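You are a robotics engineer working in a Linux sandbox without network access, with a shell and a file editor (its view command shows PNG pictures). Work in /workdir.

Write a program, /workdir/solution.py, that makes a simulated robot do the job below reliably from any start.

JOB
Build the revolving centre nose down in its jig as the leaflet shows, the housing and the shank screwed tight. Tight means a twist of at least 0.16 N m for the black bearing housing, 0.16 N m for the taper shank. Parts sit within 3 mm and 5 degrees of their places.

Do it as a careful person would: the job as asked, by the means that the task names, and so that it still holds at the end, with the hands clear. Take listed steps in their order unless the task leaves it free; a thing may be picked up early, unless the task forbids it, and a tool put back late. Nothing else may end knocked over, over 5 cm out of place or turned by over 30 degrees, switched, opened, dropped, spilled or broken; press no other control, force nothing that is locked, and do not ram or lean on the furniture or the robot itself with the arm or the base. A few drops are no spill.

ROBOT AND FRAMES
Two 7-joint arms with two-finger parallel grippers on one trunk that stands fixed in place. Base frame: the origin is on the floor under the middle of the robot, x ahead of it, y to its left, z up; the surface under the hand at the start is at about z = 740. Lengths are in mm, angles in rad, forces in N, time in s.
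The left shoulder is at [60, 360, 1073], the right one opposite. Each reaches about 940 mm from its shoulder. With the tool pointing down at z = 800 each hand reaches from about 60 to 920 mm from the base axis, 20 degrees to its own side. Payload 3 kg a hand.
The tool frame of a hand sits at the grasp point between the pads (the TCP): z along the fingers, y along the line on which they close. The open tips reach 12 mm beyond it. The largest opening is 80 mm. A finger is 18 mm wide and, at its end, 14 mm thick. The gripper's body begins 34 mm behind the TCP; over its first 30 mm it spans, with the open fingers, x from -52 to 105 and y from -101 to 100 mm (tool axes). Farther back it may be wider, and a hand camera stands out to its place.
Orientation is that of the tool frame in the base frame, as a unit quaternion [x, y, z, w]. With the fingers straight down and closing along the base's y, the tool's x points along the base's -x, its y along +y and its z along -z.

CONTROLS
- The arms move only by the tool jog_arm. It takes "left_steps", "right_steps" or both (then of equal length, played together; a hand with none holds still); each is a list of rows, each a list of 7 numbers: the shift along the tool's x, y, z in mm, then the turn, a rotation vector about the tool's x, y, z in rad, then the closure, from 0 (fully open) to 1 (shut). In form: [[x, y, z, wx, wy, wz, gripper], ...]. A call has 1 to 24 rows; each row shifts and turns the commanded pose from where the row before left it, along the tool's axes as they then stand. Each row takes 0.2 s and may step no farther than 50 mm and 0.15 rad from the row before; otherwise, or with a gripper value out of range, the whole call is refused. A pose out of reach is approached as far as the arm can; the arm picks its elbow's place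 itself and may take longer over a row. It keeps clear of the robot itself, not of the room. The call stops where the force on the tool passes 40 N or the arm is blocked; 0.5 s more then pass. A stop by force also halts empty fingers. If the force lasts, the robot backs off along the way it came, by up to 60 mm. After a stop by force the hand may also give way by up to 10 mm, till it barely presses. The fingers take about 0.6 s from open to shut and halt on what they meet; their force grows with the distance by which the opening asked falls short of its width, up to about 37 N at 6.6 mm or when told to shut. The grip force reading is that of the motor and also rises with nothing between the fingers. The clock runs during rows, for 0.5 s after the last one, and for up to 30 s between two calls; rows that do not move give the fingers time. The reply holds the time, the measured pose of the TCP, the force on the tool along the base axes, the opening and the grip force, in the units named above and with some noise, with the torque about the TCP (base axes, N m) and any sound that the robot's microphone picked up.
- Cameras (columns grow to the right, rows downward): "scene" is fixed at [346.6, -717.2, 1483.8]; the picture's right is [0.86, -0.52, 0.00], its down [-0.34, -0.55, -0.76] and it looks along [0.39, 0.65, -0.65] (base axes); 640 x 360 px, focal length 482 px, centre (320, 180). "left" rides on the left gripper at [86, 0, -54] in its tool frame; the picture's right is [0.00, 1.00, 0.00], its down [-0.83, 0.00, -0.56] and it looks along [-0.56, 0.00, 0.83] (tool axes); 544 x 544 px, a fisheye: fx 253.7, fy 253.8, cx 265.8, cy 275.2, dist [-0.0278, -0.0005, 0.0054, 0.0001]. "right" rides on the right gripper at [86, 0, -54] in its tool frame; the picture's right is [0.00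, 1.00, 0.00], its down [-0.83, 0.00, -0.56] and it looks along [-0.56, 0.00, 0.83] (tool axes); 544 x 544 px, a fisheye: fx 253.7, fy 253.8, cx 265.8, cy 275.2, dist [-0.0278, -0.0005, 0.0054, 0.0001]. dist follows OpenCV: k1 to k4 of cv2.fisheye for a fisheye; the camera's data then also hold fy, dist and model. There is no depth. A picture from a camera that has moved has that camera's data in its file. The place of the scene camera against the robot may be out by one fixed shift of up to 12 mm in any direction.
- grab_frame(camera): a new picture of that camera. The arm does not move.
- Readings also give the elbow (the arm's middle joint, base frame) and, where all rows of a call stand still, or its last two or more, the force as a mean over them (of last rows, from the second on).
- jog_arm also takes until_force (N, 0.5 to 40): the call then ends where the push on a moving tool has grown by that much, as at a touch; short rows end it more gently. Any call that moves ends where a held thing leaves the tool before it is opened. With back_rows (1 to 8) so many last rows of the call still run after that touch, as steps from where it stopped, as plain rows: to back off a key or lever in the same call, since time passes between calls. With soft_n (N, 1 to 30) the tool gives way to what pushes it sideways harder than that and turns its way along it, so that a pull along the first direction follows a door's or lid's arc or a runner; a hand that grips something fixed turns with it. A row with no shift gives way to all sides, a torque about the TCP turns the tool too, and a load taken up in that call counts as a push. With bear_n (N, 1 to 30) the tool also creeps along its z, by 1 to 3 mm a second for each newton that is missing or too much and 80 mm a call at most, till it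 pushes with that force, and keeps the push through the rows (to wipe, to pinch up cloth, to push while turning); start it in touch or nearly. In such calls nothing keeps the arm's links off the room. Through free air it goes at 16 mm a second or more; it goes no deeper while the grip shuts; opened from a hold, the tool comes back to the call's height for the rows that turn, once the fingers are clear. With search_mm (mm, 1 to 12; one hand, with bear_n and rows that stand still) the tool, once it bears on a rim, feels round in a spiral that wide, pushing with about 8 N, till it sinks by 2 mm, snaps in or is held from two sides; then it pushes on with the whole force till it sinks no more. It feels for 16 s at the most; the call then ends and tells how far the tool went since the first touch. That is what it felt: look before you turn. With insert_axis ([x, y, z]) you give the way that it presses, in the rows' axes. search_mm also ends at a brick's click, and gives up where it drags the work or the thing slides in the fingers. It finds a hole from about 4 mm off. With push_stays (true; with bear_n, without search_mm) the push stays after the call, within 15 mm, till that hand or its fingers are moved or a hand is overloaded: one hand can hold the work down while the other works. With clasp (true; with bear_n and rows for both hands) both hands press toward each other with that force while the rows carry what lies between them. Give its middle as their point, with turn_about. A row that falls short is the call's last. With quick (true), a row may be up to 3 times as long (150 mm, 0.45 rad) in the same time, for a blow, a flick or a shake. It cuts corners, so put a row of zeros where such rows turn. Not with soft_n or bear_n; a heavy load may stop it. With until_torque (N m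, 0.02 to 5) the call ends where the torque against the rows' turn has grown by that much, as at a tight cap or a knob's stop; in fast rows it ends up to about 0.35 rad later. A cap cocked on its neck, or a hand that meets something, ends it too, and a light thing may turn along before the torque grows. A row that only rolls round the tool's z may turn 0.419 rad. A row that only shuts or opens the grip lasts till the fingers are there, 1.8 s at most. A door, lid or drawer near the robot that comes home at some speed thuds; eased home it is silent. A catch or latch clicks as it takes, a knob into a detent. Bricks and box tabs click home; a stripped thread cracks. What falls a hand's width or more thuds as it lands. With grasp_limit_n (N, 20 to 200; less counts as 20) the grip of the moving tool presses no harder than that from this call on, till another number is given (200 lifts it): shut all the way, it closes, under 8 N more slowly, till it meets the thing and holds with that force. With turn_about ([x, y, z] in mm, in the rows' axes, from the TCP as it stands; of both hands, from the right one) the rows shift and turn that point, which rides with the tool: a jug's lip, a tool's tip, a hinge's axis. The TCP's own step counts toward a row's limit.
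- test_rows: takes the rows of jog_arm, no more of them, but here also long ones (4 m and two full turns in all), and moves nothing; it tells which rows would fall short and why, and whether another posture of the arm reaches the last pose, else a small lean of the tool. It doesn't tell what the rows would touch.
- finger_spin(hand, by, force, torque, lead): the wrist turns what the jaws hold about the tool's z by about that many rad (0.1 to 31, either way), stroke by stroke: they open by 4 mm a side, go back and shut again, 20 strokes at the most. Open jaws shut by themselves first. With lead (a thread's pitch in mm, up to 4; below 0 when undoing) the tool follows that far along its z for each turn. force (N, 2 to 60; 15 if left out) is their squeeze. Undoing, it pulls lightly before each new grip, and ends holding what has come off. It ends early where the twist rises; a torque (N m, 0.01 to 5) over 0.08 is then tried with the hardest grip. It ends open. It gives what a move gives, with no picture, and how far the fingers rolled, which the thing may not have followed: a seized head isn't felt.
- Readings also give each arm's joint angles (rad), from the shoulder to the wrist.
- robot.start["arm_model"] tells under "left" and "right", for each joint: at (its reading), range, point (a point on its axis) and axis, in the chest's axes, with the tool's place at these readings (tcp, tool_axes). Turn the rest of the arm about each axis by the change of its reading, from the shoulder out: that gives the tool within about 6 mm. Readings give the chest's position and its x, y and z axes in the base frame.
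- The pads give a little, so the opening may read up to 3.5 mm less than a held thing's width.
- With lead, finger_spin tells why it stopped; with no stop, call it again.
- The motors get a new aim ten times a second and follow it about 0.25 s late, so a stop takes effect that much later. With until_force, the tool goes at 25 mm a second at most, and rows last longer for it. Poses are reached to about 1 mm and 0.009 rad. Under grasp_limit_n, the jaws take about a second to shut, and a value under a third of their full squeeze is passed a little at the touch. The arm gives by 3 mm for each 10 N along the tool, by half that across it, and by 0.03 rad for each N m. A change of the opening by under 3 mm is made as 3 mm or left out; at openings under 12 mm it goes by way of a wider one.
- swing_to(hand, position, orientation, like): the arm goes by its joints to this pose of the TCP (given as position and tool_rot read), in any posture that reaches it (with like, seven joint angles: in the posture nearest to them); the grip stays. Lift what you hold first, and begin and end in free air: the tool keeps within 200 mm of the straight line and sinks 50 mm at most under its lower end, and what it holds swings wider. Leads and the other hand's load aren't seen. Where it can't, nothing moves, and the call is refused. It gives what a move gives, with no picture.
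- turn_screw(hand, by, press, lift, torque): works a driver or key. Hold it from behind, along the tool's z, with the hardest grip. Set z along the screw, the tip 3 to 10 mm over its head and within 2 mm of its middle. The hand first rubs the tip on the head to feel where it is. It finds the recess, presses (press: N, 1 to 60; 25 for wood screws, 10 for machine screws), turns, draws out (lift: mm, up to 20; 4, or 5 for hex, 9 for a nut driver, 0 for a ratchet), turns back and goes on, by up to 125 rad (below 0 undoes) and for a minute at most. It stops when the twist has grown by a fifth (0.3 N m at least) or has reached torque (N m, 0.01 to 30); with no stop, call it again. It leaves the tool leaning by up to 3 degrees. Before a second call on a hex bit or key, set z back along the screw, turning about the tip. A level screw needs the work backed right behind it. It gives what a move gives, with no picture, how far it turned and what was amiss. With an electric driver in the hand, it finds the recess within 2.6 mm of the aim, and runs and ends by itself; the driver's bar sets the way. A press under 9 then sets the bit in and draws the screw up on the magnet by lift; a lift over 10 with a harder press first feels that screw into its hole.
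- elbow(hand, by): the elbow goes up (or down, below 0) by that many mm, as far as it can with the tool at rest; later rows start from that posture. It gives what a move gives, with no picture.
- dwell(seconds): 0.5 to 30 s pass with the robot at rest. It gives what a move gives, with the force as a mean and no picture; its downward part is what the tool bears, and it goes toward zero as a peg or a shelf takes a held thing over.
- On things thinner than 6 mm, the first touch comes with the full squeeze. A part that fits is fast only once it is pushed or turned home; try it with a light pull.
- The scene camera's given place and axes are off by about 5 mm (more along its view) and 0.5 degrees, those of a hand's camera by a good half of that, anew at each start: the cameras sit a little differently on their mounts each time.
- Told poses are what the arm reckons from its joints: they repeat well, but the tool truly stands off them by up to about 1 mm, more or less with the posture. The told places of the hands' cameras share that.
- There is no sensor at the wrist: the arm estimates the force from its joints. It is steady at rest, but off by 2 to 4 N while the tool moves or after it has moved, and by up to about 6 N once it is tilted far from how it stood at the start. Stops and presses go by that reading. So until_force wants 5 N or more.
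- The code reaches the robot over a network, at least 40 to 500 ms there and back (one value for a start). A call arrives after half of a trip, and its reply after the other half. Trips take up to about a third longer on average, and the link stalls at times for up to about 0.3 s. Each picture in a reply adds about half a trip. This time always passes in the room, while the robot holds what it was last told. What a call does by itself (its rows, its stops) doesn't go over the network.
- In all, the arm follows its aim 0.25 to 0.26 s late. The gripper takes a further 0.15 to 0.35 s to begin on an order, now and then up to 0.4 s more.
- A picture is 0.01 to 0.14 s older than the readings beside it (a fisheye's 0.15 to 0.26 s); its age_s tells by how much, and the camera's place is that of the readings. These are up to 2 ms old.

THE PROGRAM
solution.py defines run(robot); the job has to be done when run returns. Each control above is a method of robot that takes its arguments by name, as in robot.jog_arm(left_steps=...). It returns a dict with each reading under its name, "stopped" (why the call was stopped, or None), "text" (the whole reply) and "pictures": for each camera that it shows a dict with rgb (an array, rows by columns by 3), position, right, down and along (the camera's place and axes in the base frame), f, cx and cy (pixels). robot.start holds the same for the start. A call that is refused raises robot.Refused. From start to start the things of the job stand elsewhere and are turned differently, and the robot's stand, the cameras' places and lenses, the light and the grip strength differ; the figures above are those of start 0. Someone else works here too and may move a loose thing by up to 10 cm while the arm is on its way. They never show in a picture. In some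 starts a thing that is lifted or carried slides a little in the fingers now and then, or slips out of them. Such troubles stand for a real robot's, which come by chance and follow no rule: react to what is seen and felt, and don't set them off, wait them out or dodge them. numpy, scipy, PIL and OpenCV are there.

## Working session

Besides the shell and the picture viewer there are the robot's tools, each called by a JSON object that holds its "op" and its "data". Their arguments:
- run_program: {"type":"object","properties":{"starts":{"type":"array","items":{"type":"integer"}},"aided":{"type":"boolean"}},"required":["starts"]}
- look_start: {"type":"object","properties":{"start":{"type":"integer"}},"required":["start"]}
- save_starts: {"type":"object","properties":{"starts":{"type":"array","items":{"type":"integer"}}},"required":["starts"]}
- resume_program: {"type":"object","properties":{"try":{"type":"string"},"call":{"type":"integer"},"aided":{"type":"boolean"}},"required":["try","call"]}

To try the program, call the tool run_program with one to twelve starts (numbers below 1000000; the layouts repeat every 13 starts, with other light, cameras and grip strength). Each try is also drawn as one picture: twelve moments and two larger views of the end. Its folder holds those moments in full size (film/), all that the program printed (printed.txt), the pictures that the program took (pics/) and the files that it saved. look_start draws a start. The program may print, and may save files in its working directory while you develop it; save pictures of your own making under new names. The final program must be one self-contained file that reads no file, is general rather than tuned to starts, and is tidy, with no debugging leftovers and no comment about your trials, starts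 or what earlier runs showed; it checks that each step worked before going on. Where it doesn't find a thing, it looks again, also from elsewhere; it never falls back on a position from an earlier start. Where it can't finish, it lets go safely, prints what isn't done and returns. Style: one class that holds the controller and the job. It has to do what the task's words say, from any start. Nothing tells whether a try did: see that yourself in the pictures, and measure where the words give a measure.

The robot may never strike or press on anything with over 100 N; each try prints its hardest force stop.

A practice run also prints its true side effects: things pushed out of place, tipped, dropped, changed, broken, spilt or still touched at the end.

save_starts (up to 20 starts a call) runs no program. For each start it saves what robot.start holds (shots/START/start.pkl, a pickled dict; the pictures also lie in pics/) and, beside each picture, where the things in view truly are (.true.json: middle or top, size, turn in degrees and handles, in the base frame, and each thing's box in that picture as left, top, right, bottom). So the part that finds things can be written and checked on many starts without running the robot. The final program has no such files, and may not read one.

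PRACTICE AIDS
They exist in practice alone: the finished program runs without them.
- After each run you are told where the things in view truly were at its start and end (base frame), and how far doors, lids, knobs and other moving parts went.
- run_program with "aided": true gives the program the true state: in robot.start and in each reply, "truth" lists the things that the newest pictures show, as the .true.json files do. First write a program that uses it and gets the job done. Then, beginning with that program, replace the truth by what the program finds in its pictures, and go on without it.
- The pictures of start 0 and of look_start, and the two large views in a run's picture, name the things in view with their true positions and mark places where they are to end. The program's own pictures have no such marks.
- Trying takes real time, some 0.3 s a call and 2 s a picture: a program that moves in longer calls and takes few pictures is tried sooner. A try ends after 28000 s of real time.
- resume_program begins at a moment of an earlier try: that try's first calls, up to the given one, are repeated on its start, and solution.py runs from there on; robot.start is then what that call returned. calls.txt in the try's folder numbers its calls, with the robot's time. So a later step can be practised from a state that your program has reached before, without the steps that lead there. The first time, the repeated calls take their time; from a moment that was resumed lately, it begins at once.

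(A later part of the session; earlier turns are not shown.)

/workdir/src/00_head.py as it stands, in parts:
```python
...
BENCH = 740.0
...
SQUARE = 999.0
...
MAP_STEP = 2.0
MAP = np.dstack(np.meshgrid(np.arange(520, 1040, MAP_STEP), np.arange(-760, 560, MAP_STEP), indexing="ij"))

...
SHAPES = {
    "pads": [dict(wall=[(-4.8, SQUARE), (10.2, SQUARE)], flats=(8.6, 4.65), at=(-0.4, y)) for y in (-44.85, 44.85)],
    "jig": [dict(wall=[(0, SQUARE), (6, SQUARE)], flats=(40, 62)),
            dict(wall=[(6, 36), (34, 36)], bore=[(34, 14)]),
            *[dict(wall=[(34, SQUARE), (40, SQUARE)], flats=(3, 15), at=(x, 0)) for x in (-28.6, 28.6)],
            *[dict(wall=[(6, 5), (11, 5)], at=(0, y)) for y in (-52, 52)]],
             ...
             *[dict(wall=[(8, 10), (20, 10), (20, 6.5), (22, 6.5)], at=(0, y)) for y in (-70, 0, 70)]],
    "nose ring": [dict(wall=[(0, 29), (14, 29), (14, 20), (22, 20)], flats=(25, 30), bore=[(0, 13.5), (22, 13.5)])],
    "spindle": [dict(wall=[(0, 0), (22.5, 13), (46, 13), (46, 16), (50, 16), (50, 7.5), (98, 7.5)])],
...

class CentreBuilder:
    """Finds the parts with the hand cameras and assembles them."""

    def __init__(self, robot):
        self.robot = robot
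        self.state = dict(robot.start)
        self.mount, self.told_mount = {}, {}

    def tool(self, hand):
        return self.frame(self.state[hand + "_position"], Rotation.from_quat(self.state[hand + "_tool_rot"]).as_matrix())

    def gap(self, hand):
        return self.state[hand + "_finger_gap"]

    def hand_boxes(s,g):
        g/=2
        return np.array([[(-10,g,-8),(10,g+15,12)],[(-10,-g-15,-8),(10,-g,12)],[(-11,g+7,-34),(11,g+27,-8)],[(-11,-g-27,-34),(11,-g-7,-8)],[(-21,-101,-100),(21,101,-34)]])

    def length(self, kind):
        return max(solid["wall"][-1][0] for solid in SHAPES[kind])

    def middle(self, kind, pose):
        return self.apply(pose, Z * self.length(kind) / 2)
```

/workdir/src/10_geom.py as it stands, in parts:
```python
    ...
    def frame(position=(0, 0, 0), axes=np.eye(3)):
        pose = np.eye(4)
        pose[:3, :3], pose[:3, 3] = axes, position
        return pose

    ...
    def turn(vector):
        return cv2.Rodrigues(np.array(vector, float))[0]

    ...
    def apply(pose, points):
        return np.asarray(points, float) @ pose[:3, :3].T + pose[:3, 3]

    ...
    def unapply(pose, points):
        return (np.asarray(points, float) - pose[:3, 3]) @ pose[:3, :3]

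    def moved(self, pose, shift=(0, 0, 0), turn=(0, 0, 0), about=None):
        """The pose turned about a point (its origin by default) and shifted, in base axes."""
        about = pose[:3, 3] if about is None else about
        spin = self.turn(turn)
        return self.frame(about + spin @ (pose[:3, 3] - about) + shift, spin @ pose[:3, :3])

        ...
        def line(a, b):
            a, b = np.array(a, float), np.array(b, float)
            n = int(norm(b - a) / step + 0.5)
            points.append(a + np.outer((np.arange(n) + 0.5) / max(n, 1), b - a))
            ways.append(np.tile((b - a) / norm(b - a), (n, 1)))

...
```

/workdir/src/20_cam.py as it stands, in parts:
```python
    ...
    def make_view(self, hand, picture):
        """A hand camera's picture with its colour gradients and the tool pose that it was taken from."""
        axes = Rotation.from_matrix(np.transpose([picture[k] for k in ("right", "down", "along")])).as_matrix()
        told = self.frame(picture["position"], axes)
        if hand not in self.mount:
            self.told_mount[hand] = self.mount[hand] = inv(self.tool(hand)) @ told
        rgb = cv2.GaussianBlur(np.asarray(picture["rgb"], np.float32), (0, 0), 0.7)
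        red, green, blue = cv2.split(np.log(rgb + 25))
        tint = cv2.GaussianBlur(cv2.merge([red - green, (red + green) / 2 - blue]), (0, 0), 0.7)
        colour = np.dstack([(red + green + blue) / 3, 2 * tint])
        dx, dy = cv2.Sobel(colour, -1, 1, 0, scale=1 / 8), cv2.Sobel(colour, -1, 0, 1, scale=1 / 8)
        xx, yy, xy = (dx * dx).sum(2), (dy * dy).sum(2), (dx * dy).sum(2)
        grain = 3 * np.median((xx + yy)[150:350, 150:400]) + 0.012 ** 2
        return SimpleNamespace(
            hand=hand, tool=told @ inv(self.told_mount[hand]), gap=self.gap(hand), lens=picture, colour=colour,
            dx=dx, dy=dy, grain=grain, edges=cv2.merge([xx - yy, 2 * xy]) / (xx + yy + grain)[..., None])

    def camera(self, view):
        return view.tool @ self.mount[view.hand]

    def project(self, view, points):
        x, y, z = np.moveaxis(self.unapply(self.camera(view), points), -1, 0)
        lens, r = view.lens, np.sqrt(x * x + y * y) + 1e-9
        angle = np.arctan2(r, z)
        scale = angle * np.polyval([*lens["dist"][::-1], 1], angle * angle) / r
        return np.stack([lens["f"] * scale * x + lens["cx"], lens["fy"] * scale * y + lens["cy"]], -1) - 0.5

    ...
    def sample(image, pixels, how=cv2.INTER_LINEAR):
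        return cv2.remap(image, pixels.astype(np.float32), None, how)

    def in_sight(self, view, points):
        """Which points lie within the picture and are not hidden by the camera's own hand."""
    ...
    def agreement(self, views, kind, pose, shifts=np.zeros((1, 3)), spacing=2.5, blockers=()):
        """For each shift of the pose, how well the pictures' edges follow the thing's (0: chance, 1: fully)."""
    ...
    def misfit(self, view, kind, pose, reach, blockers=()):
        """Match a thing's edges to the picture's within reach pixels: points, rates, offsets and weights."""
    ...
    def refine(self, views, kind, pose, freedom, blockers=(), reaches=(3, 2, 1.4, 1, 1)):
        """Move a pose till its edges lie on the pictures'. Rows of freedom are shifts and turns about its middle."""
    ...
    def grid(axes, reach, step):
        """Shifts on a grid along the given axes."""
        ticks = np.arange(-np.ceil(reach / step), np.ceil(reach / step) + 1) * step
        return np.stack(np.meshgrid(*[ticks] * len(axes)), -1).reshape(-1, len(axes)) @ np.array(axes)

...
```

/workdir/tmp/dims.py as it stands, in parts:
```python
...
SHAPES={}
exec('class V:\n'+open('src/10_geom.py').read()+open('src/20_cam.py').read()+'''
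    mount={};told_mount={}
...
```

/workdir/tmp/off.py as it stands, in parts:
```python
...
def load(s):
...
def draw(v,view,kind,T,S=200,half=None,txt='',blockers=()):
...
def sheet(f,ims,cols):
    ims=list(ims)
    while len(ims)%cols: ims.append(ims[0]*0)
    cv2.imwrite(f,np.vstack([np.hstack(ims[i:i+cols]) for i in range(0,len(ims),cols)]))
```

View /workdir/tmp/a.png

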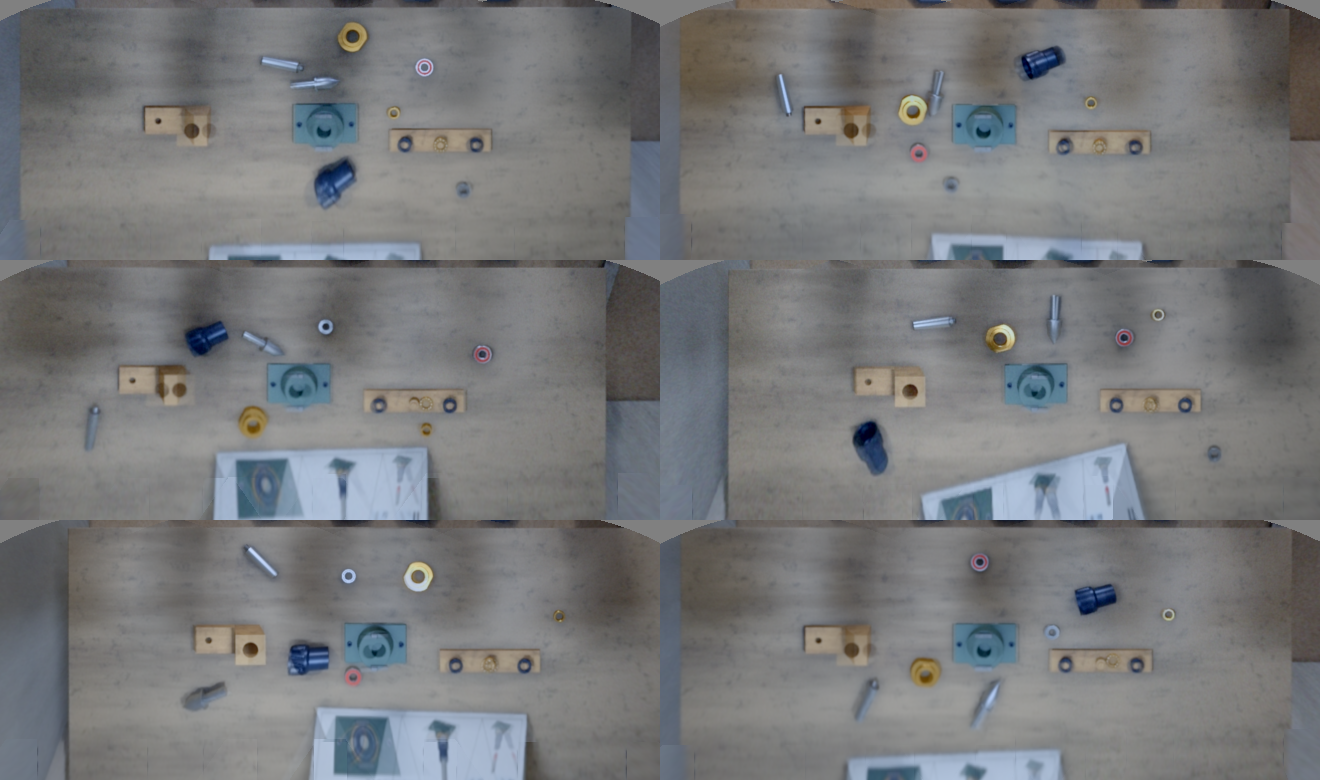

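```bash
cd /workdir; python3 - <<'E'
s=open('src/00_head.py').read()
s=s.replace('''

class CentreBuilder''','''TONES = {"jig": "green", "block": "warm", "rack": "warm", "nose ring": "warm", "spindle": "steel",
         "large bearing": "red", "spacer": "warm", "washer": "black", "cage": "warm", "small bearing": "steel",
         "housing": "black", "shank": "steel"}
# The ways in which a thing can rest: tilt of its axis (degrees) and height of its middle over the bench.
RESTS = {"jig": [(0, 20)], "block": [(0, 26)], "rack": [(0, 11)],
         "nose ring": [(0, 11), (180, 11)], "spindle": [(83.6, 16.2)], "large bearing": [(0, 5.5)],
         "spacer": [(0, 5)], "washer": [(0, 2), (0, 10), (0, 22)],
         "cage": [(0, 2.5), (0, 10.5), (0, 22.5), (29, 16.7)], "small bearing": [(0, 4.5)],
         "housing": [(96.7, 24), (0, 35.5), (180, 35.5)], "shank": [(91.4, 11.2)]}
FIXTURES = ("jig", "block", "rack")
ORDER = ("nose ring", "spindle", "large bearing", "spacer", "washer", "cage", "washer", "small bearing",
         "housing", "shank")


class CentreBuilder''')
s=s.replace("self.mount, self.told_mount = {}, {}","self.mount, self.told_mount = {}, {}\n        self.things=[]\n        self.skins = {kind: self.skin(kind) for kind in SHAPES}")
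s=s.replace('''    "jig": [dict(wall''','''    "leaflet": [dict(wall=[(0, SQUARE), (292, SQUARE)], flats=(2, 215))],
    "jig": [dict(wall''')
open('src/00_head.py','w').write(s)
s=open('src/20_cam.py').read()
s=s.replace('''        return SimpleNamespace(
            hand=hand, tool=told @ inv(self.told_mount[hand]), gap=self.gap(hand), lens=picture, colour=colour,
            dx=dx, dy=dy, grain=grain, edges=cv2.merge([xx - yy, 2 * xy]) / (xx + yy + grain)[..., None])
''','''        view = SimpleNamespace(
            hand=hand, tool=told @ inv(self.told_mount[hand]), gap=self.gap(hand), lens=picture,
            dx=dx, dy=dy, grain=grain, edges=cv2.merge([xx - yy, 2 * xy]) / (xx + yy + grain)[..., None])
        bench = MAP[10:190:5, ::5]
        near = self.in_sight(view, bench) & (norm(bench - view.tool[:3, 3], axis=-1) < view.tool[2, 3] - BENCH + 160)
        view.colour = colour - np.median(self.sample(colour, self.project(view, bench))[near] if near.any()
                                         else colour[150:350, 150:400].reshape(-1, 3), 0)
        return view
''')
open('src/20_cam.py','w').write(s)
s=open('src/00_head.py').read()
s=s.replace('MAP = np.dstack(np.meshgrid(np.arange(520, 1040, MAP_STEP), np.arange(-760, 560, MAP_STEP), indexing="ij"))','MAP = np.stack(np.meshgrid(np.arange(540, 1080, MAP_STEP), np.arange(-820, 620, MAP_STEP), BENCH + 10,\n                           indexing="ij"), -1)[:, :, 0]')
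open('src/00_head.py','w').write(s)
E
cat >> src/10_geom.py <<'E'
    def skin(self, kind, step=4.0):
        """Points spread over a shape's surface, in its own frame."""
        points = []
        for solid in SHAPES[kind]:
            wall, flats = np.array(solid["wall"], float), np.array(solid.get("flats", (SQUARE, SQUARE)), float)
            at = (*solid.get("at", (0, 0)), 0)
            if wall[0, 1] == SQUARE:
                pitch = max(step * 1.5, flats.max() / 12)
                spans = [(-flats[0], flats[0]), (-flats[1], flats[1]), wall[:, 0]]
                block = np.stack(np.meshgrid(*[np.linspace(a, b, int((b - a) / pitch) + 2) for a, b in spans]), -1)
                shell = np.ones(block.shape[:3], bool)
                shell[1:-1, 1:-1, :-1] = False
                points.append(block[shell] + at)
                continue
            bore = solid.get("bore", [(0, 0)])
            profile = np.vstack([(wall[0, 0], bore[0][1]), wall, (wall[-1, 0], bore[-1][1])])
            for a, b in zip(profile, profile[1:]):
                for h, r in np.linspace(a, b, int(norm(b - a) / step) + 1, endpoint=False):
                    angle = np.linspace(0, 2 * np.pi, int(2 * np.pi * r / step) + 1, endpoint=False)
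                    ring = np.clip(r * np.stack([np.cos(angle), np.sin(angle)], 1), -flats, flats)
                    points.append(np.column_stack([ring, h + 0 * angle]) + at)
        return np.vstack(points)

E
cat > src/30_find.py <<'E'
    # ------------------------------------------------------------------ finding things

    @staticmethod
    def tone(colour, name):
        """How much colours (relative to the bench's) look like a material, from 0 to 1."""
        light, red, yellow = np.moveaxis(colour, -1, 0)
        grey = np.clip(-(red + yellow) / 0.25 - 0.3, 0, 1)
        if name == "warm":
            return np.clip((red + yellow) / 0.25 - 0.3, 0, 1)
        if name == "red":
            return np.clip((red - yellow / 2) / 0.3, 0, 1)
        if name == "green":
            return grey * np.clip((yellow / 2 - red) / 0.1 - 0.3, 0, 1)
        if name == "black":
            return grey * np.clip(-light / 0.4, 0, 1)
        return grey

    def bench_map(self, views):
        """The bench's colours from above, blended from the nearest views."""
        total, weights = 0, 1e-7
        for view in views:
            weight = self.in_sight(view, MAP) * (300 / norm(MAP - self.camera(view)[:3, 3], axis=-1)) ** 12
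            total = total + weight[..., None] * self.sample(view.colour, self.project(view, MAP))
            weights = weights + weight
        return (total / weights[..., None]).astype(np.float32)

    def find_leaflet(self, colours):
        """The leaflet's pose from the front edge of the wide pale patch at the back, if there is one."""
        pale = ((self.tone(colours, "steel") > 0.4) & (colours[..., 0] > -0.1) & (MAP[..., 0] > 850)).astype(np.uint8)
        _, labels, boxes, _ = cv2.connectedComponentsWithStats(pale)
        wide = [i for i, box in enumerate(boxes) if i and box[2] * MAP_STEP > 300]
        if not wide:
            return None
        patch = labels == max(wide, key=lambda i: boxes[i][2])
        columns = np.flatnonzero(patch.any(0))
        front = MAP[patch.argmax(0)[columns], columns]
        lines = []
        for yaw in np.radians(np.arange(-45, 45, 0.5)):
            depth = front @ (np.cos(yaw), np.sin(yaw), 0)
            level = abs(depth[:, None] - depth) < 4
            lines.append((level.sum(1).max(), yaw, level[level.sum(1).argmax()]))
        _, yaw, on_edge = max(lines, key=lambda line: line[0])
        foot = front[on_edge][[0, -1]].mean(0) + (8, 0, -10)
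        return self.frame(foot, self.turn(Z * yaw) @ self.turn(Y * np.radians(24)))

    def rest_pose(self, kind, spot, rest, yaw):
        axes = self.turn(Z * yaw) @ self.turn(Y * np.radians(rest[0]))
        return self.frame((*spot[:2], BENCH + rest[1]) - axes[:, 2] * self.length(kind) / 2, axes)

    def rest_poses(self, kind, spot, rests):
        """A thing's poses with its middle over a spot, for all the turns that look different."""
        poses = []
        for rest in rests:
            if rest[0] % 180 or kind == "block":
                yaws = np.arange(0, 360, 7.5 if self.length(kind) > 30 else 20)
            else:
                yaws = np.arange(-90, 90, 5) if "flats" in SHAPES[kind][0] else [0]
            poses += [self.rest_pose(kind, spot, rest, yaw) for yaw in np.radians(yaws)]
        return poses

    def likeness(self, views, kind, pose, blockers=()):
        """How well the pictures' edges and colours bear out a thing at a pose."""
        points, tones = self.apply(pose, self.skins[kind] * (0.9, 0.9, 1)), [np.zeros(1)]
        for view in views:
            seen = self.in_sight(view, points)
            if seen.any():
                tones.append(self.tone(self.sample(view.colour, self.project(view, points[None, seen]))[0], TONES[kind]))
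        edges = self.agreement(views, kind, pose, blockers=blockers)[0]
        return edges * min(1, 0.3 + 1.4 * np.concatenate(tones).mean())

    def search(self, views, kind, poses, shifts, freedom=ON_BENCH, blockers=(), tries=2):
        """The best of these poses under these shifts, refined, and its likeness."""
        scores = np.array([self.agreement(views, kind, pose, shifts, 3.5, blockers) for pose in poses])
        found = []
        for i in np.argsort(-scores.max(1))[:tries]:
            pose = self.moved(poses[i], shifts[scores[i].argmax()])
            pose = self.refine(views, kind, pose, freedom, blockers, reaches=(1.5, 1.2, 1, 1))
            found.append((pose, self.likeness(views, kind, pose, blockers)))
        return max(found, key=lambda pair: pair[1])

    def best_views(self, views, point, count):
        seeing = [view for view in views if self.in_sight(view, point)]
        return sorted(seeing, key=lambda view: norm(self.camera(view)[:3, 3] - point))[:count]

    def spots(self, kind, colours, free):
        """Places on the map whose colour suggests this kind of thing."""
        size = np.ptp(self.skins[kind], axis=0).max()
        heat = cv2.GaussianBlur(self.tone(colours, TONES[kind]) * free, (0, 0), size / 4 / MAP_STEP)
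        floor = 0.12 if kind not in FIXTURES else 0.6 * heat.max()
        for _ in range(8):
            peak = np.unravel_index(heat.argmax(), heat.shape)
            if heat[peak] <= floor:
                return
            yield MAP[peak]
            heat[norm(MAP - MAP[peak], axis=-1) < max(20, size / 2)] = 0

    def footprint(self, thing, margin):
        """The cells of the map that lie under a thing."""
        cells = (self.apply(thing.pose, self.skins[thing.kind]) - MAP[0, 0])[:, 1::-1] / MAP_STEP
        mask, hull = np.zeros(MAP.shape[:2], np.uint8), cv2.convexHull(np.round(cells).astype(np.int32))
        cv2.fillConvexPoly(mask, hull, 1)
        return cv2.polylines(mask, [hull], True, 1, int(2 * margin / MAP_STEP) + 1) > 0

    def clash(self, one, other):
        """Whether two findings claim the same room."""
        if "rack" in (one.kind, other.kind) and {one.kind, other.kind} & {"washer", "cage"}:
            return False
        a, b = self.footprint(one, 0), self.footprint(other, 0)
        return (a & b).sum() > 0.3 * min(a.sum(), b.sum())

    def find(self, views, colours, free, kinds):
        """Look for these things on the free part of the map; the most convincing findings get their room first."""
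        findings, kinds = [], list(kinds)
        for kind in set(kinds):
            spots = [(spot, 18) for spot in self.spots(kind, colours, free)]
            if kind in ("washer", "cage") and self.thing("rack"):
                spots += [(self.apply(self.thing("rack").pose, (0, y, 10)), 14) for y in range(-92, 93, 23)]
            for spot, reach in spots:
                seeing = self.best_views(views, spot, 3 if self.length(kind) < 20 else 2)
                if seeing:
                    shifts = self.grid([X, Y], *((40, 3) if kind in FIXTURES else (reach, 1.5)))
                    pose, score = self.search(seeing, kind, self.rest_poses(kind, spot, RESTS[kind]), shifts)
                    findings.append(SimpleNamespace(kind=kind, pose=pose, score=score, loose=kind not in FIXTURES))
        self.findings+=findings #DEV
        for finding in sorted(findings, key=lambda found: -found.score):
            if finding.kind in kinds and finding.score > 0.1 and not any(self.clash(finding, t) for t in self.things):
                kinds.remove(finding.kind)
                self.things.append(finding)
                free &= ~self.footprint(finding, 6)

    def thing(self, kind):
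        return next((thing for thing in self.things if thing.kind == kind), None)

    def take_stock(self, views, wanted):
        """Find the fixtures (once) and all the wanted loose parts in overview pictures."""
        self.findings=[] #DEV
        colours = self.bench_map(views)
        self.things = [thing for thing in self.things if not thing.loose]
        pose = None if self.thing("leaflet") else self.find_leaflet(colours)
        if pose is not None:
            self.things.append(SimpleNamespace(kind="leaflet", pose=pose, loose=False))
        free = np.ones(MAP.shape[:2], bool)
        for thing in self.things:
            free &= ~self.footprint(thing, 10)
            if thing.kind == "leaflet":
                depth, side, _ = np.moveaxis(self.unapply(thing.pose, MAP), -1, 0)
                free &= (depth < 0) | (abs(side) > 215 + depth / 2)
        self.find(views, colours, free, ["jig"] * (not self.thing("jig")))
        if self.thing("jig"):
            free &= abs(MAP[..., 1] - self.thing("jig").pose[1, 3]) < BENCH_HALF_WIDTH
        self.find(views, colours, free, [kind for kind in FIXTURES if not self.thing(kind)])
        self.find(views, colours, free, [kind for kind in wanted if kind in ("housing", "nose ring")])
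        self.find(views, colours, free, [kind for kind in wanted if kind in ("spindle", "shank")])
        self.find(views, colours, free, [kind for kind in wanted if self.length(kind) < 20])

E
sed -i 's/^FIXTURES = /ON_BENCH = np.diag([2, 2, 0, 0, 0, 0.05])[[0, 1, 5]]\nBENCH_HALF_WIDTH = 595.0\nFIXTURES = /' src/00_head.py
cat > tmp/det.py <<'E'
from off import *
out={}
for s in [int(a) for a in sys.argv[1:]]:
    v,W,T=load(s); t=time.time()
    v.take_stock([w for w in W if w.tag in('survey','start')],ORDER)
    o=f'{s} {time.time()-t:.0f}s '
    for th in v.things:
        c=v.middle(th.kind,th.pose)
        if th.kind=='leaflet': o+=f"leaf{v.apply(th.pose,(88,0,39))[:2].round()} {np.degrees(np.arctan2(th.pose[1,0],th.pose[0,0]))-90:.0f}|";continue
        alt=max([f.score for f in v.findings if f.kind==th.kind and all(norm(v.middle(f.kind,f.pose)-v.middle(u.kind,u.pose))>12 for u in v.things if u.kind==th.kind)],default=0)
        if th.loose: o+=f"{th.kind[:5]} {min(norm(c-t['centre']) for k,t in T if k==th.kind):.1f} {th.score:.2f}/{alt:.2f}|"
        else: o+=f"{th.kind}{c[:2].round()} {th.score:.2f}/{alt:.2f}|"
    print(o.replace('0.','.'),len(v.things),flush=True); pickle.dump(v.things,open(f'things{s}.pkl','wb'))
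E
cd tmp; export OMP_NUM_THREADS=1 OPENBLAS_NUM_THREADS=1; python3 det.py 1 2 3 4 5 6 > o1.txt 2>&1 & python3 det.py 7 8 9 10 11 12; wait; cat o1.txt
```

```text
7 17s leaf[1007. -114.] -89|jig[ 769. -163.] .68/.00|block[ 759. -458.] .75/.17|rack[803.  67.] .59/.22|nose  1.8 .67/.28|housi 2.2 .54/.19|shank 3.4 .46/.24|spind 3.9 .32/.28|cage 148.1 .81/.60|washe 2.4 .81/.30|space 2.4 .71/.69|washe 2.9 .70/.30|small 2.2 .63/.35| 13
8 16s leaf[1044.  -1.] -76|jig[769.  -9.] .69/.00|block[ 762. -305.] .73/.21|rack[802. 22.] .63/.17|nose  .7 .71/.33|housi 2.1 .67/.26|shank 3.8 .41/.34|spind 1.3 .22/.33|washe 1.8 .87/.49|large 1.4 .85/.00|washe .9 .83/.49|space 1.8 .71/.72|small 2.2 .61/.33|cage 5.8 .49/.84| 14
9 13s leaf[1008.   79.] -92|jig[769. -1.] .72/.00|block[ 758. -304.] .83/.21|rack[803. 219.] .65/.23|nose  1.0 .81/.32|housi 2.4 .64/.27|shank 4.3 .41/.34|spind 3.1 .24/.13|washe 1.0 .82/.30|large 2.2 .81/.00|space 1.2 .76/.59|washe 1.5 .71/.30|small 1.9 .65/.21|cage 5.5 .50/.79| 14
10 14s leaf[1096. -169.] -88|jig[ 769. -11.] .73/.00|block[ 759. -405.] .78/.19|rack[802. 122.] .61/.26|nose  2.4 .71/.39|housi .9 .68/.32|shank 2.6 .49/.38|spind 6.0 .27/.24|cage 332.1 .91/.42|washe 1.3 .79/.40|washe 1.9 .78/.40|space 2.3 .76/.70|small 1.0 .69/.38| 13
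11 15s leaf[1083. -18.] -94|jig[ 771. -109.] .68/.00|block[ 761. -405.] .75/.17|rack[803. 121.] .67/.22|nose  1.4 .78/.23|housi .7 .59/.32|shank 2.7 .40/.32|spind 3.4 .19/.26|space 2.0 .85/.68|cage 77.3 .84/.74|washe .9 .83/.37|washe 1.0 .83/.37|small 1.5 .65/.31| 13
12 15s leaf[1105. -255.] -87|jig[ 768. -212.] .77/.00|block[ 758. -506.] .81/.18|rack[804.  18.] .64/.25|nose  1.4 .82/.24|housi 2.2 .52/.22|shank 2.5 .56/.27|spind .4 .26/.29|large .9 .86/.00|washe 2.0 .80/.39|washe .8 .78/.39|space .8 .73/.74|small 3.1 .62/.35|cage 12.2 .44/.83| 14
1 17s leaf[1117. -13.] -90|jig[ 769. -11.] .68/.00|block[ 76. -406.] .74/.27|rack[801. 12.] .64/.21|nose  .9 .80/.40|housi 3.4 .58/.27|shank 1.8 .41/.26|spind 1.9 .35/.21|large 1.0 .89/.00|washe 2.1 .85/.38|washe 2.2 .84/.38|space 1.2 .79/.74|small 2.2 .66/.40|cage 2.3 .47/.87| 14
2 16s leaf[1045.  -18.] -82|jig[77. -11.] .72/.00|block[ 76. -305.] .75/.21|rack[803. 219.] .64/.20|nose  1.9 .69/.35|housi .3 .58/.30|shank 5.4 .48/.25|spind 2.0 .21/.17|washe .9 .83/.44|large .6 .82/.00|space 1.1 .75/.65|washe 1.0 .69/.44|small 1.2 .69/.24|cage .8 .59/.80| 14
3 15s leaf[1054.  -12.] -98|jig[769. -1.] .73/.00|block[ 758. -306.] .75/.22|rack[803. 22.] .61/.21|nose  2.2 .75/.22|housi 1.0 .53/.34|shank 1.9 .51/.30|spind 3.0 .37/.22|washe .3 .88/.36|large 1.2 .85/.00|washe .4 .83/.36|space .8 .77/.77|small 1.0 .66/.46|cage 1.3 .47/.85| 14
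4 14s leaf[1103.  -11.] -92|jig[ 771. -111.] .74/.00|block[ 76. -406.] .81/.12|rack[ 515. -59.] .20/.07|housi 1.7 .59/.29|shank 8.1 .42/.35|spind 1.9 .31/.22|washe 3.1 .89/.33|large 1.2 .88/.00|washe 2.9 .83/.33|small 1.8 .57/.35|cage 84.4 .17/.15| 12
5 17s leaf[1052.  -78.] -90|jig[ 769. -159.] .74/.00|block[ 759. -454.] .80/.19|rack[801.  7.] .63/.23|nose  1.4 .81/.28|housi 2.4 .69/.31|shank 1.3 .40/.26|spind 2.1 .27/.26|cage 179.4 .88/.70|washe 2.3 .85/.55|space 1.7 .81/.77|washe 1.9 .79/.55|small 2.6 .65/.49| 13
6 17s leaf[1065. -194.] -85|jig[ 771. -159.] .73/.00|block[ 761. -454.] .79/.08|housi 1.5 .62/.29|nose  188.3 .21/.16|shank 4.8 .49/.24|spind 2.2 .19/.13|washe 1.4 .87/.36|large 2.0 .86/.00|washe 1.1 .86/.36|space 1.7 .76/.54|cage 19.5 .69/.65|small 1.9 .65/.31| 13
```

```bash
cd /workdir; python3 - <<'E'
s=open('src/30_find.py').read()
s=s.replace('''        if name == "warm":
            return np.clip((red + yellow) / 0.25 - 0.3, 0, 1)
        if name == "red":
            return np.clip((red - yellow / 2) / 0.3, 0, 1)
''','''        reddish = np.clip((red - yellow / 2) / 0.15 - 0.3, 0, 1)
        if name == "red":
            return reddish
        if name == "warm":
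            return np.clip((red + yellow) / 0.25 - 0.3, 0, 1) * (1 - reddish)
''')
s=s.replace("free = np.ones(MAP.shape[:2], bool)","free = MAP[..., 0] > BENCH_FRONT")
s=s.replace('''        self.find(views, colours, free, [kind for kind in wanted if kind in ("housing", "nose ring")])
        self.find(views, colours, free, [kind for kind in wanted if kind in ("spindle", "shank")])
        self.find(views, colours, free, [kind for kind in wanted if self.length(kind) < 20])
''','''        for group in (("housing", "nose ring", "large bearing"), ("spindle", "shank"),
                      ("washer", "small bearing", "spacer", "cage")):
            self.find(views, colours, free, [kind for kind in wanted if kind in group])
''')
open('src/30_find.py','w').write(s)
s=open('src/00_head.py').read()
s=s.replace("BENCH_HALF_WIDTH = 595.0","BENCH_FRONT, BENCH_HALF_WIDTH = 548.0, 595.0")
open('src/00_head.py','w').write(s)
E
cat > tmp/close.py <<'E'
from off import *
import collections
ims=collections.defaultdict(list);R=collections.defaultdict(list);prof=collections.defaultdict(list);E=collections.defaultdict(list)
for s in range(1,13):
    v,W,T=load(s); things=pickle.load(open(f'things{s}.pkl','rb'))
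    for k,t in T:
        ws=[w for w in W if w.tag==(k if k!='washer' else 'rack')]; c=np.array(t['centre'])
        ws=[w for w in ws if v.in_sight(w,c)]
        if not ws: continue
        rests=[r for r in RESTS[k] if abs(r[0]-t['tilt'])<5 and abs(BENCH+r[1]-c[2])<3]
        P,sc=v.search(ws,k,v.rest_poses(k,c,rests),v.grid([X,Y],4,.5),tries=4)
        E[k].append([*(v.middle(k,P)-c)[:2],sc]); ims[k].append(draw(v,ws[0],k,P,160,txt=f'{s} {sc:.2f}'))
        for w in ws:
            P1=v.refine([w],k,P,ON_BENCH,reaches=(1,1))
            pts,J,o,wt=v.misfit(w,k,P1,2); L=v.unapply(P1,pts); Jl=J@P1[:3,:3]; r=norm(L[:,:2],axis=1)
            R[k].append(np.column_stack([L[:,2],r,Jl[:,2],(Jl[:,:2]*L[:,:2]).sum(1)/r,o,wt]))
            if v.length(k)<20:
                an=np.linspace(0,6.28,60);rr=np.arange(6,19,.5)[:,None]
                q=v.apply(P1,np.stack([rr*np.cos(an),rr*np.sin(an),v.length(k)+0*an*rr],-1))
                uv=v.project(w,q); prof[k].append(np.sqrt((v.sample(w.dx,uv)**2+v.sample(w.dy,uv)**2).sum(2)).mean(1))
for k in E:
    e=np.array(E[k]); print(k,'err max',abs(e[:,:2]).max(0),'score',e[:,2].min().round(2),np.median(e[:,2]).round(2))
    a=np.vstack(R[k]); o=''
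    for h,r in SHAPES[k][0]['wall']+SHAPES[k][0].get('bore',[])+SHAPES[k][0].get('marks',[]):
        m=(abs(a[:,0]-h)<1e-3)&(abs(a[:,1]-r)<1e-3)
        if m.sum()>20: x=np.linalg.lstsq(a[m,2:4]*a[m,5:],a[m,4]*a[m,5],rcond=None)[0]; o+=f'({h},{r})->({h+x[0]:.1f},{r+x[1]:.1f}) w{a[m,5].mean():.2f} '
    print('   ',o)
    if prof[k]: print('   ',' '.join(f'{r}:{g*100:.0f}' for r,g in zip(np.arange(6,19,.5),np.mean(prof[k],0))))
sheet('a.png',[i for k in('spindle','shank','cage','small bearing') for i in ims[k]],12)
E
cd tmp; export OMP_NUM_THREADS=1 OPENBLAS_NUM_THREADS=1; python3 close.py
```

```text
nose ring err max [1.99 3.9 ] score 0.0 0.66
    (0,29)->(0.4,28.5) w0.60 (14,29)->(13.4,29.0) w0.67 (14,20)->(13.6,20.3) w0.50 (22,20)->(22.3,20.2) w0.47 (0,13.5)->(1.2,13.2) w0.44 (22,13.5)->(21.7,13.2) w0.67 
spindle err max [2.34 2.34] score 0.19 0.32
    (22.5,13)->(22.0,13.0) w0.13 (46,13)->(46.4,12.9) w0.44 (46,16)->(46.1,15.7) w0.39 (50,16)->(50.0,15.8) w0.43 (50,7.5)->(49.7,7.3) w0.34 (98,7.5)->(97.4,6.8) w0.12 
large bearing err max [1.38 1.27] score 0.72 0.76
    (0,17.5)->(0.2,17.2) w0.45 (11,17.5)->(10.2,17.6) w0.53 (0,7.8)->(0.6,7.9) w0.37 (11,7.8)->(10.3,7.5) w0.66 (11,10)->(11.0,10.3) w0.90 (11,15)->(11.1,14.9) w0.94 
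    6.0:9 6.5:15 7.0:20 7.5:20 8.0:16 8.5:15 9.0:21 9.5:28 10.0:34 10.5:36 11.0:31 11.5:23 12.0:13 12.5:4 13.0:7 13.5:17 14.0:27 14.5:34 15.0:35 15.5:31 16.0:22 16.5:14 17.0:9 17.5:10 18.0:11 18.5:8
spacer err max [1.2  1.19] score 0.76 0.8
    (0,11.5)->(0.5,11.1) w0.71 (10,11.5)->(9.4,11.5) w0.70 (0,7.8)->(0.6,8.0) w0.54 (10,7.8)->(9.6,7.6) w0.71 
    6.0:13 6.5:18 7.0:23 7.5:24 8.0:20 8.5:16 9.0:12 9.5:10 10.0:11 10.5:13 11.0:15 11.5:17 12.0:16 12.5:12 13.0:9 13.5:6 14.0:5 14.5:5 15.0:5 15.5:4 16.0:4 16.5:3 17.0:3 17.5:3 18.0:3 18.5:3
washer err max [1.78 1.57] score 0.75 0.84
    (0,14)->(0.5,13.5) w0.69 (4,14)->(2.9,13.7) w0.71 (0,7.8)->(0.9,7.5) w0.69 (4,7.8)->(3.1,7.4) w0.58 
    6.0:23 6.5:23 7.0:22 7.5:21 8.0:19 8.5:17 9.0:14 9.5:12 10.0:10 10.5:9 11.0:10 11.5:12 12.0:15 12.5:18 13.0:21 13.5:22 14.0:20 14.5:17 15.0:14 15.5:11 16.0:9 16.5:7 17.0:7 17.5:6 18.0:5 18.5:5
cage err max [1.95 1.25] score 0.63 0.72
    (0,14)->(0.4,14.0) w0.73 (4.5,14)->(4.2,14.1) w0.59 (0,7.8)->(0.6,7.5) w0.61 (4.5,7.8)->(4.1,7.7) w0.64 
    6.0:15 6.5:15 7.0:16 7.5:16 8.0:16 8.5:14 9.0:12 9.5:13 10.0:13 10.5:13 11.0:13 11.5:13 12.0:13 12.5:11 13.0:10 13.5:11 14.0:11 14.5:11 15.0:9 15.5:8 16.0:7 16.5:6 17.0:5 17.5:4 18.0:4 18.5:3
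small bearing err max [1.61 0.72] score 0.61 0.7
    (0,14)->(0.2,13.7) w0.49 (9,14)->(8.5,14.0) w0.66 (0,7.8)->(0.2,8.1) w0.41 (9,7.8)->(8.5,7.6) w0.71 (9,10)->(9.1,10.0) w0.70 (9,12)->(9.1,11.9) w0.73 
    6.0:10 6.5:14 7.0:18 7.5:20 8.0:16 8.5:12 9.0:7 9.5:8 10.0:11 10.5:8 11.0:5 11.5:10 12.0:12 12.5:9 13.0:8 13.5:9 14.0:12 14.5:11 15.0:8 15.5:5 16.0:4 16.5:3 17.0:3 17.5:3 18.0:3 18.5:2
housing err max [1.39 1.23] score 0.44 0.51
    (0,25)->(0.1,24.8) w0.66 (28,25)->(28.1,25.0) w0.27 (34,20)->(34.3,19.7) w0.26 (71,20)->(70.6,19.6) w0.50 (0,20)->(0.0,20.5) w0.56 (71,6)->(70.9,6.3) w0.42 
shank err max [1.68 0.9 ] score 0.31 0.39
    (0,6)->(0.2,5.5) w0.31 (10,6)->(10.3,5.4) w0.32 (10,12)->(10.1,11.7) w0.40 (85,10.1)->(84.6,9.7) w0.35 
```

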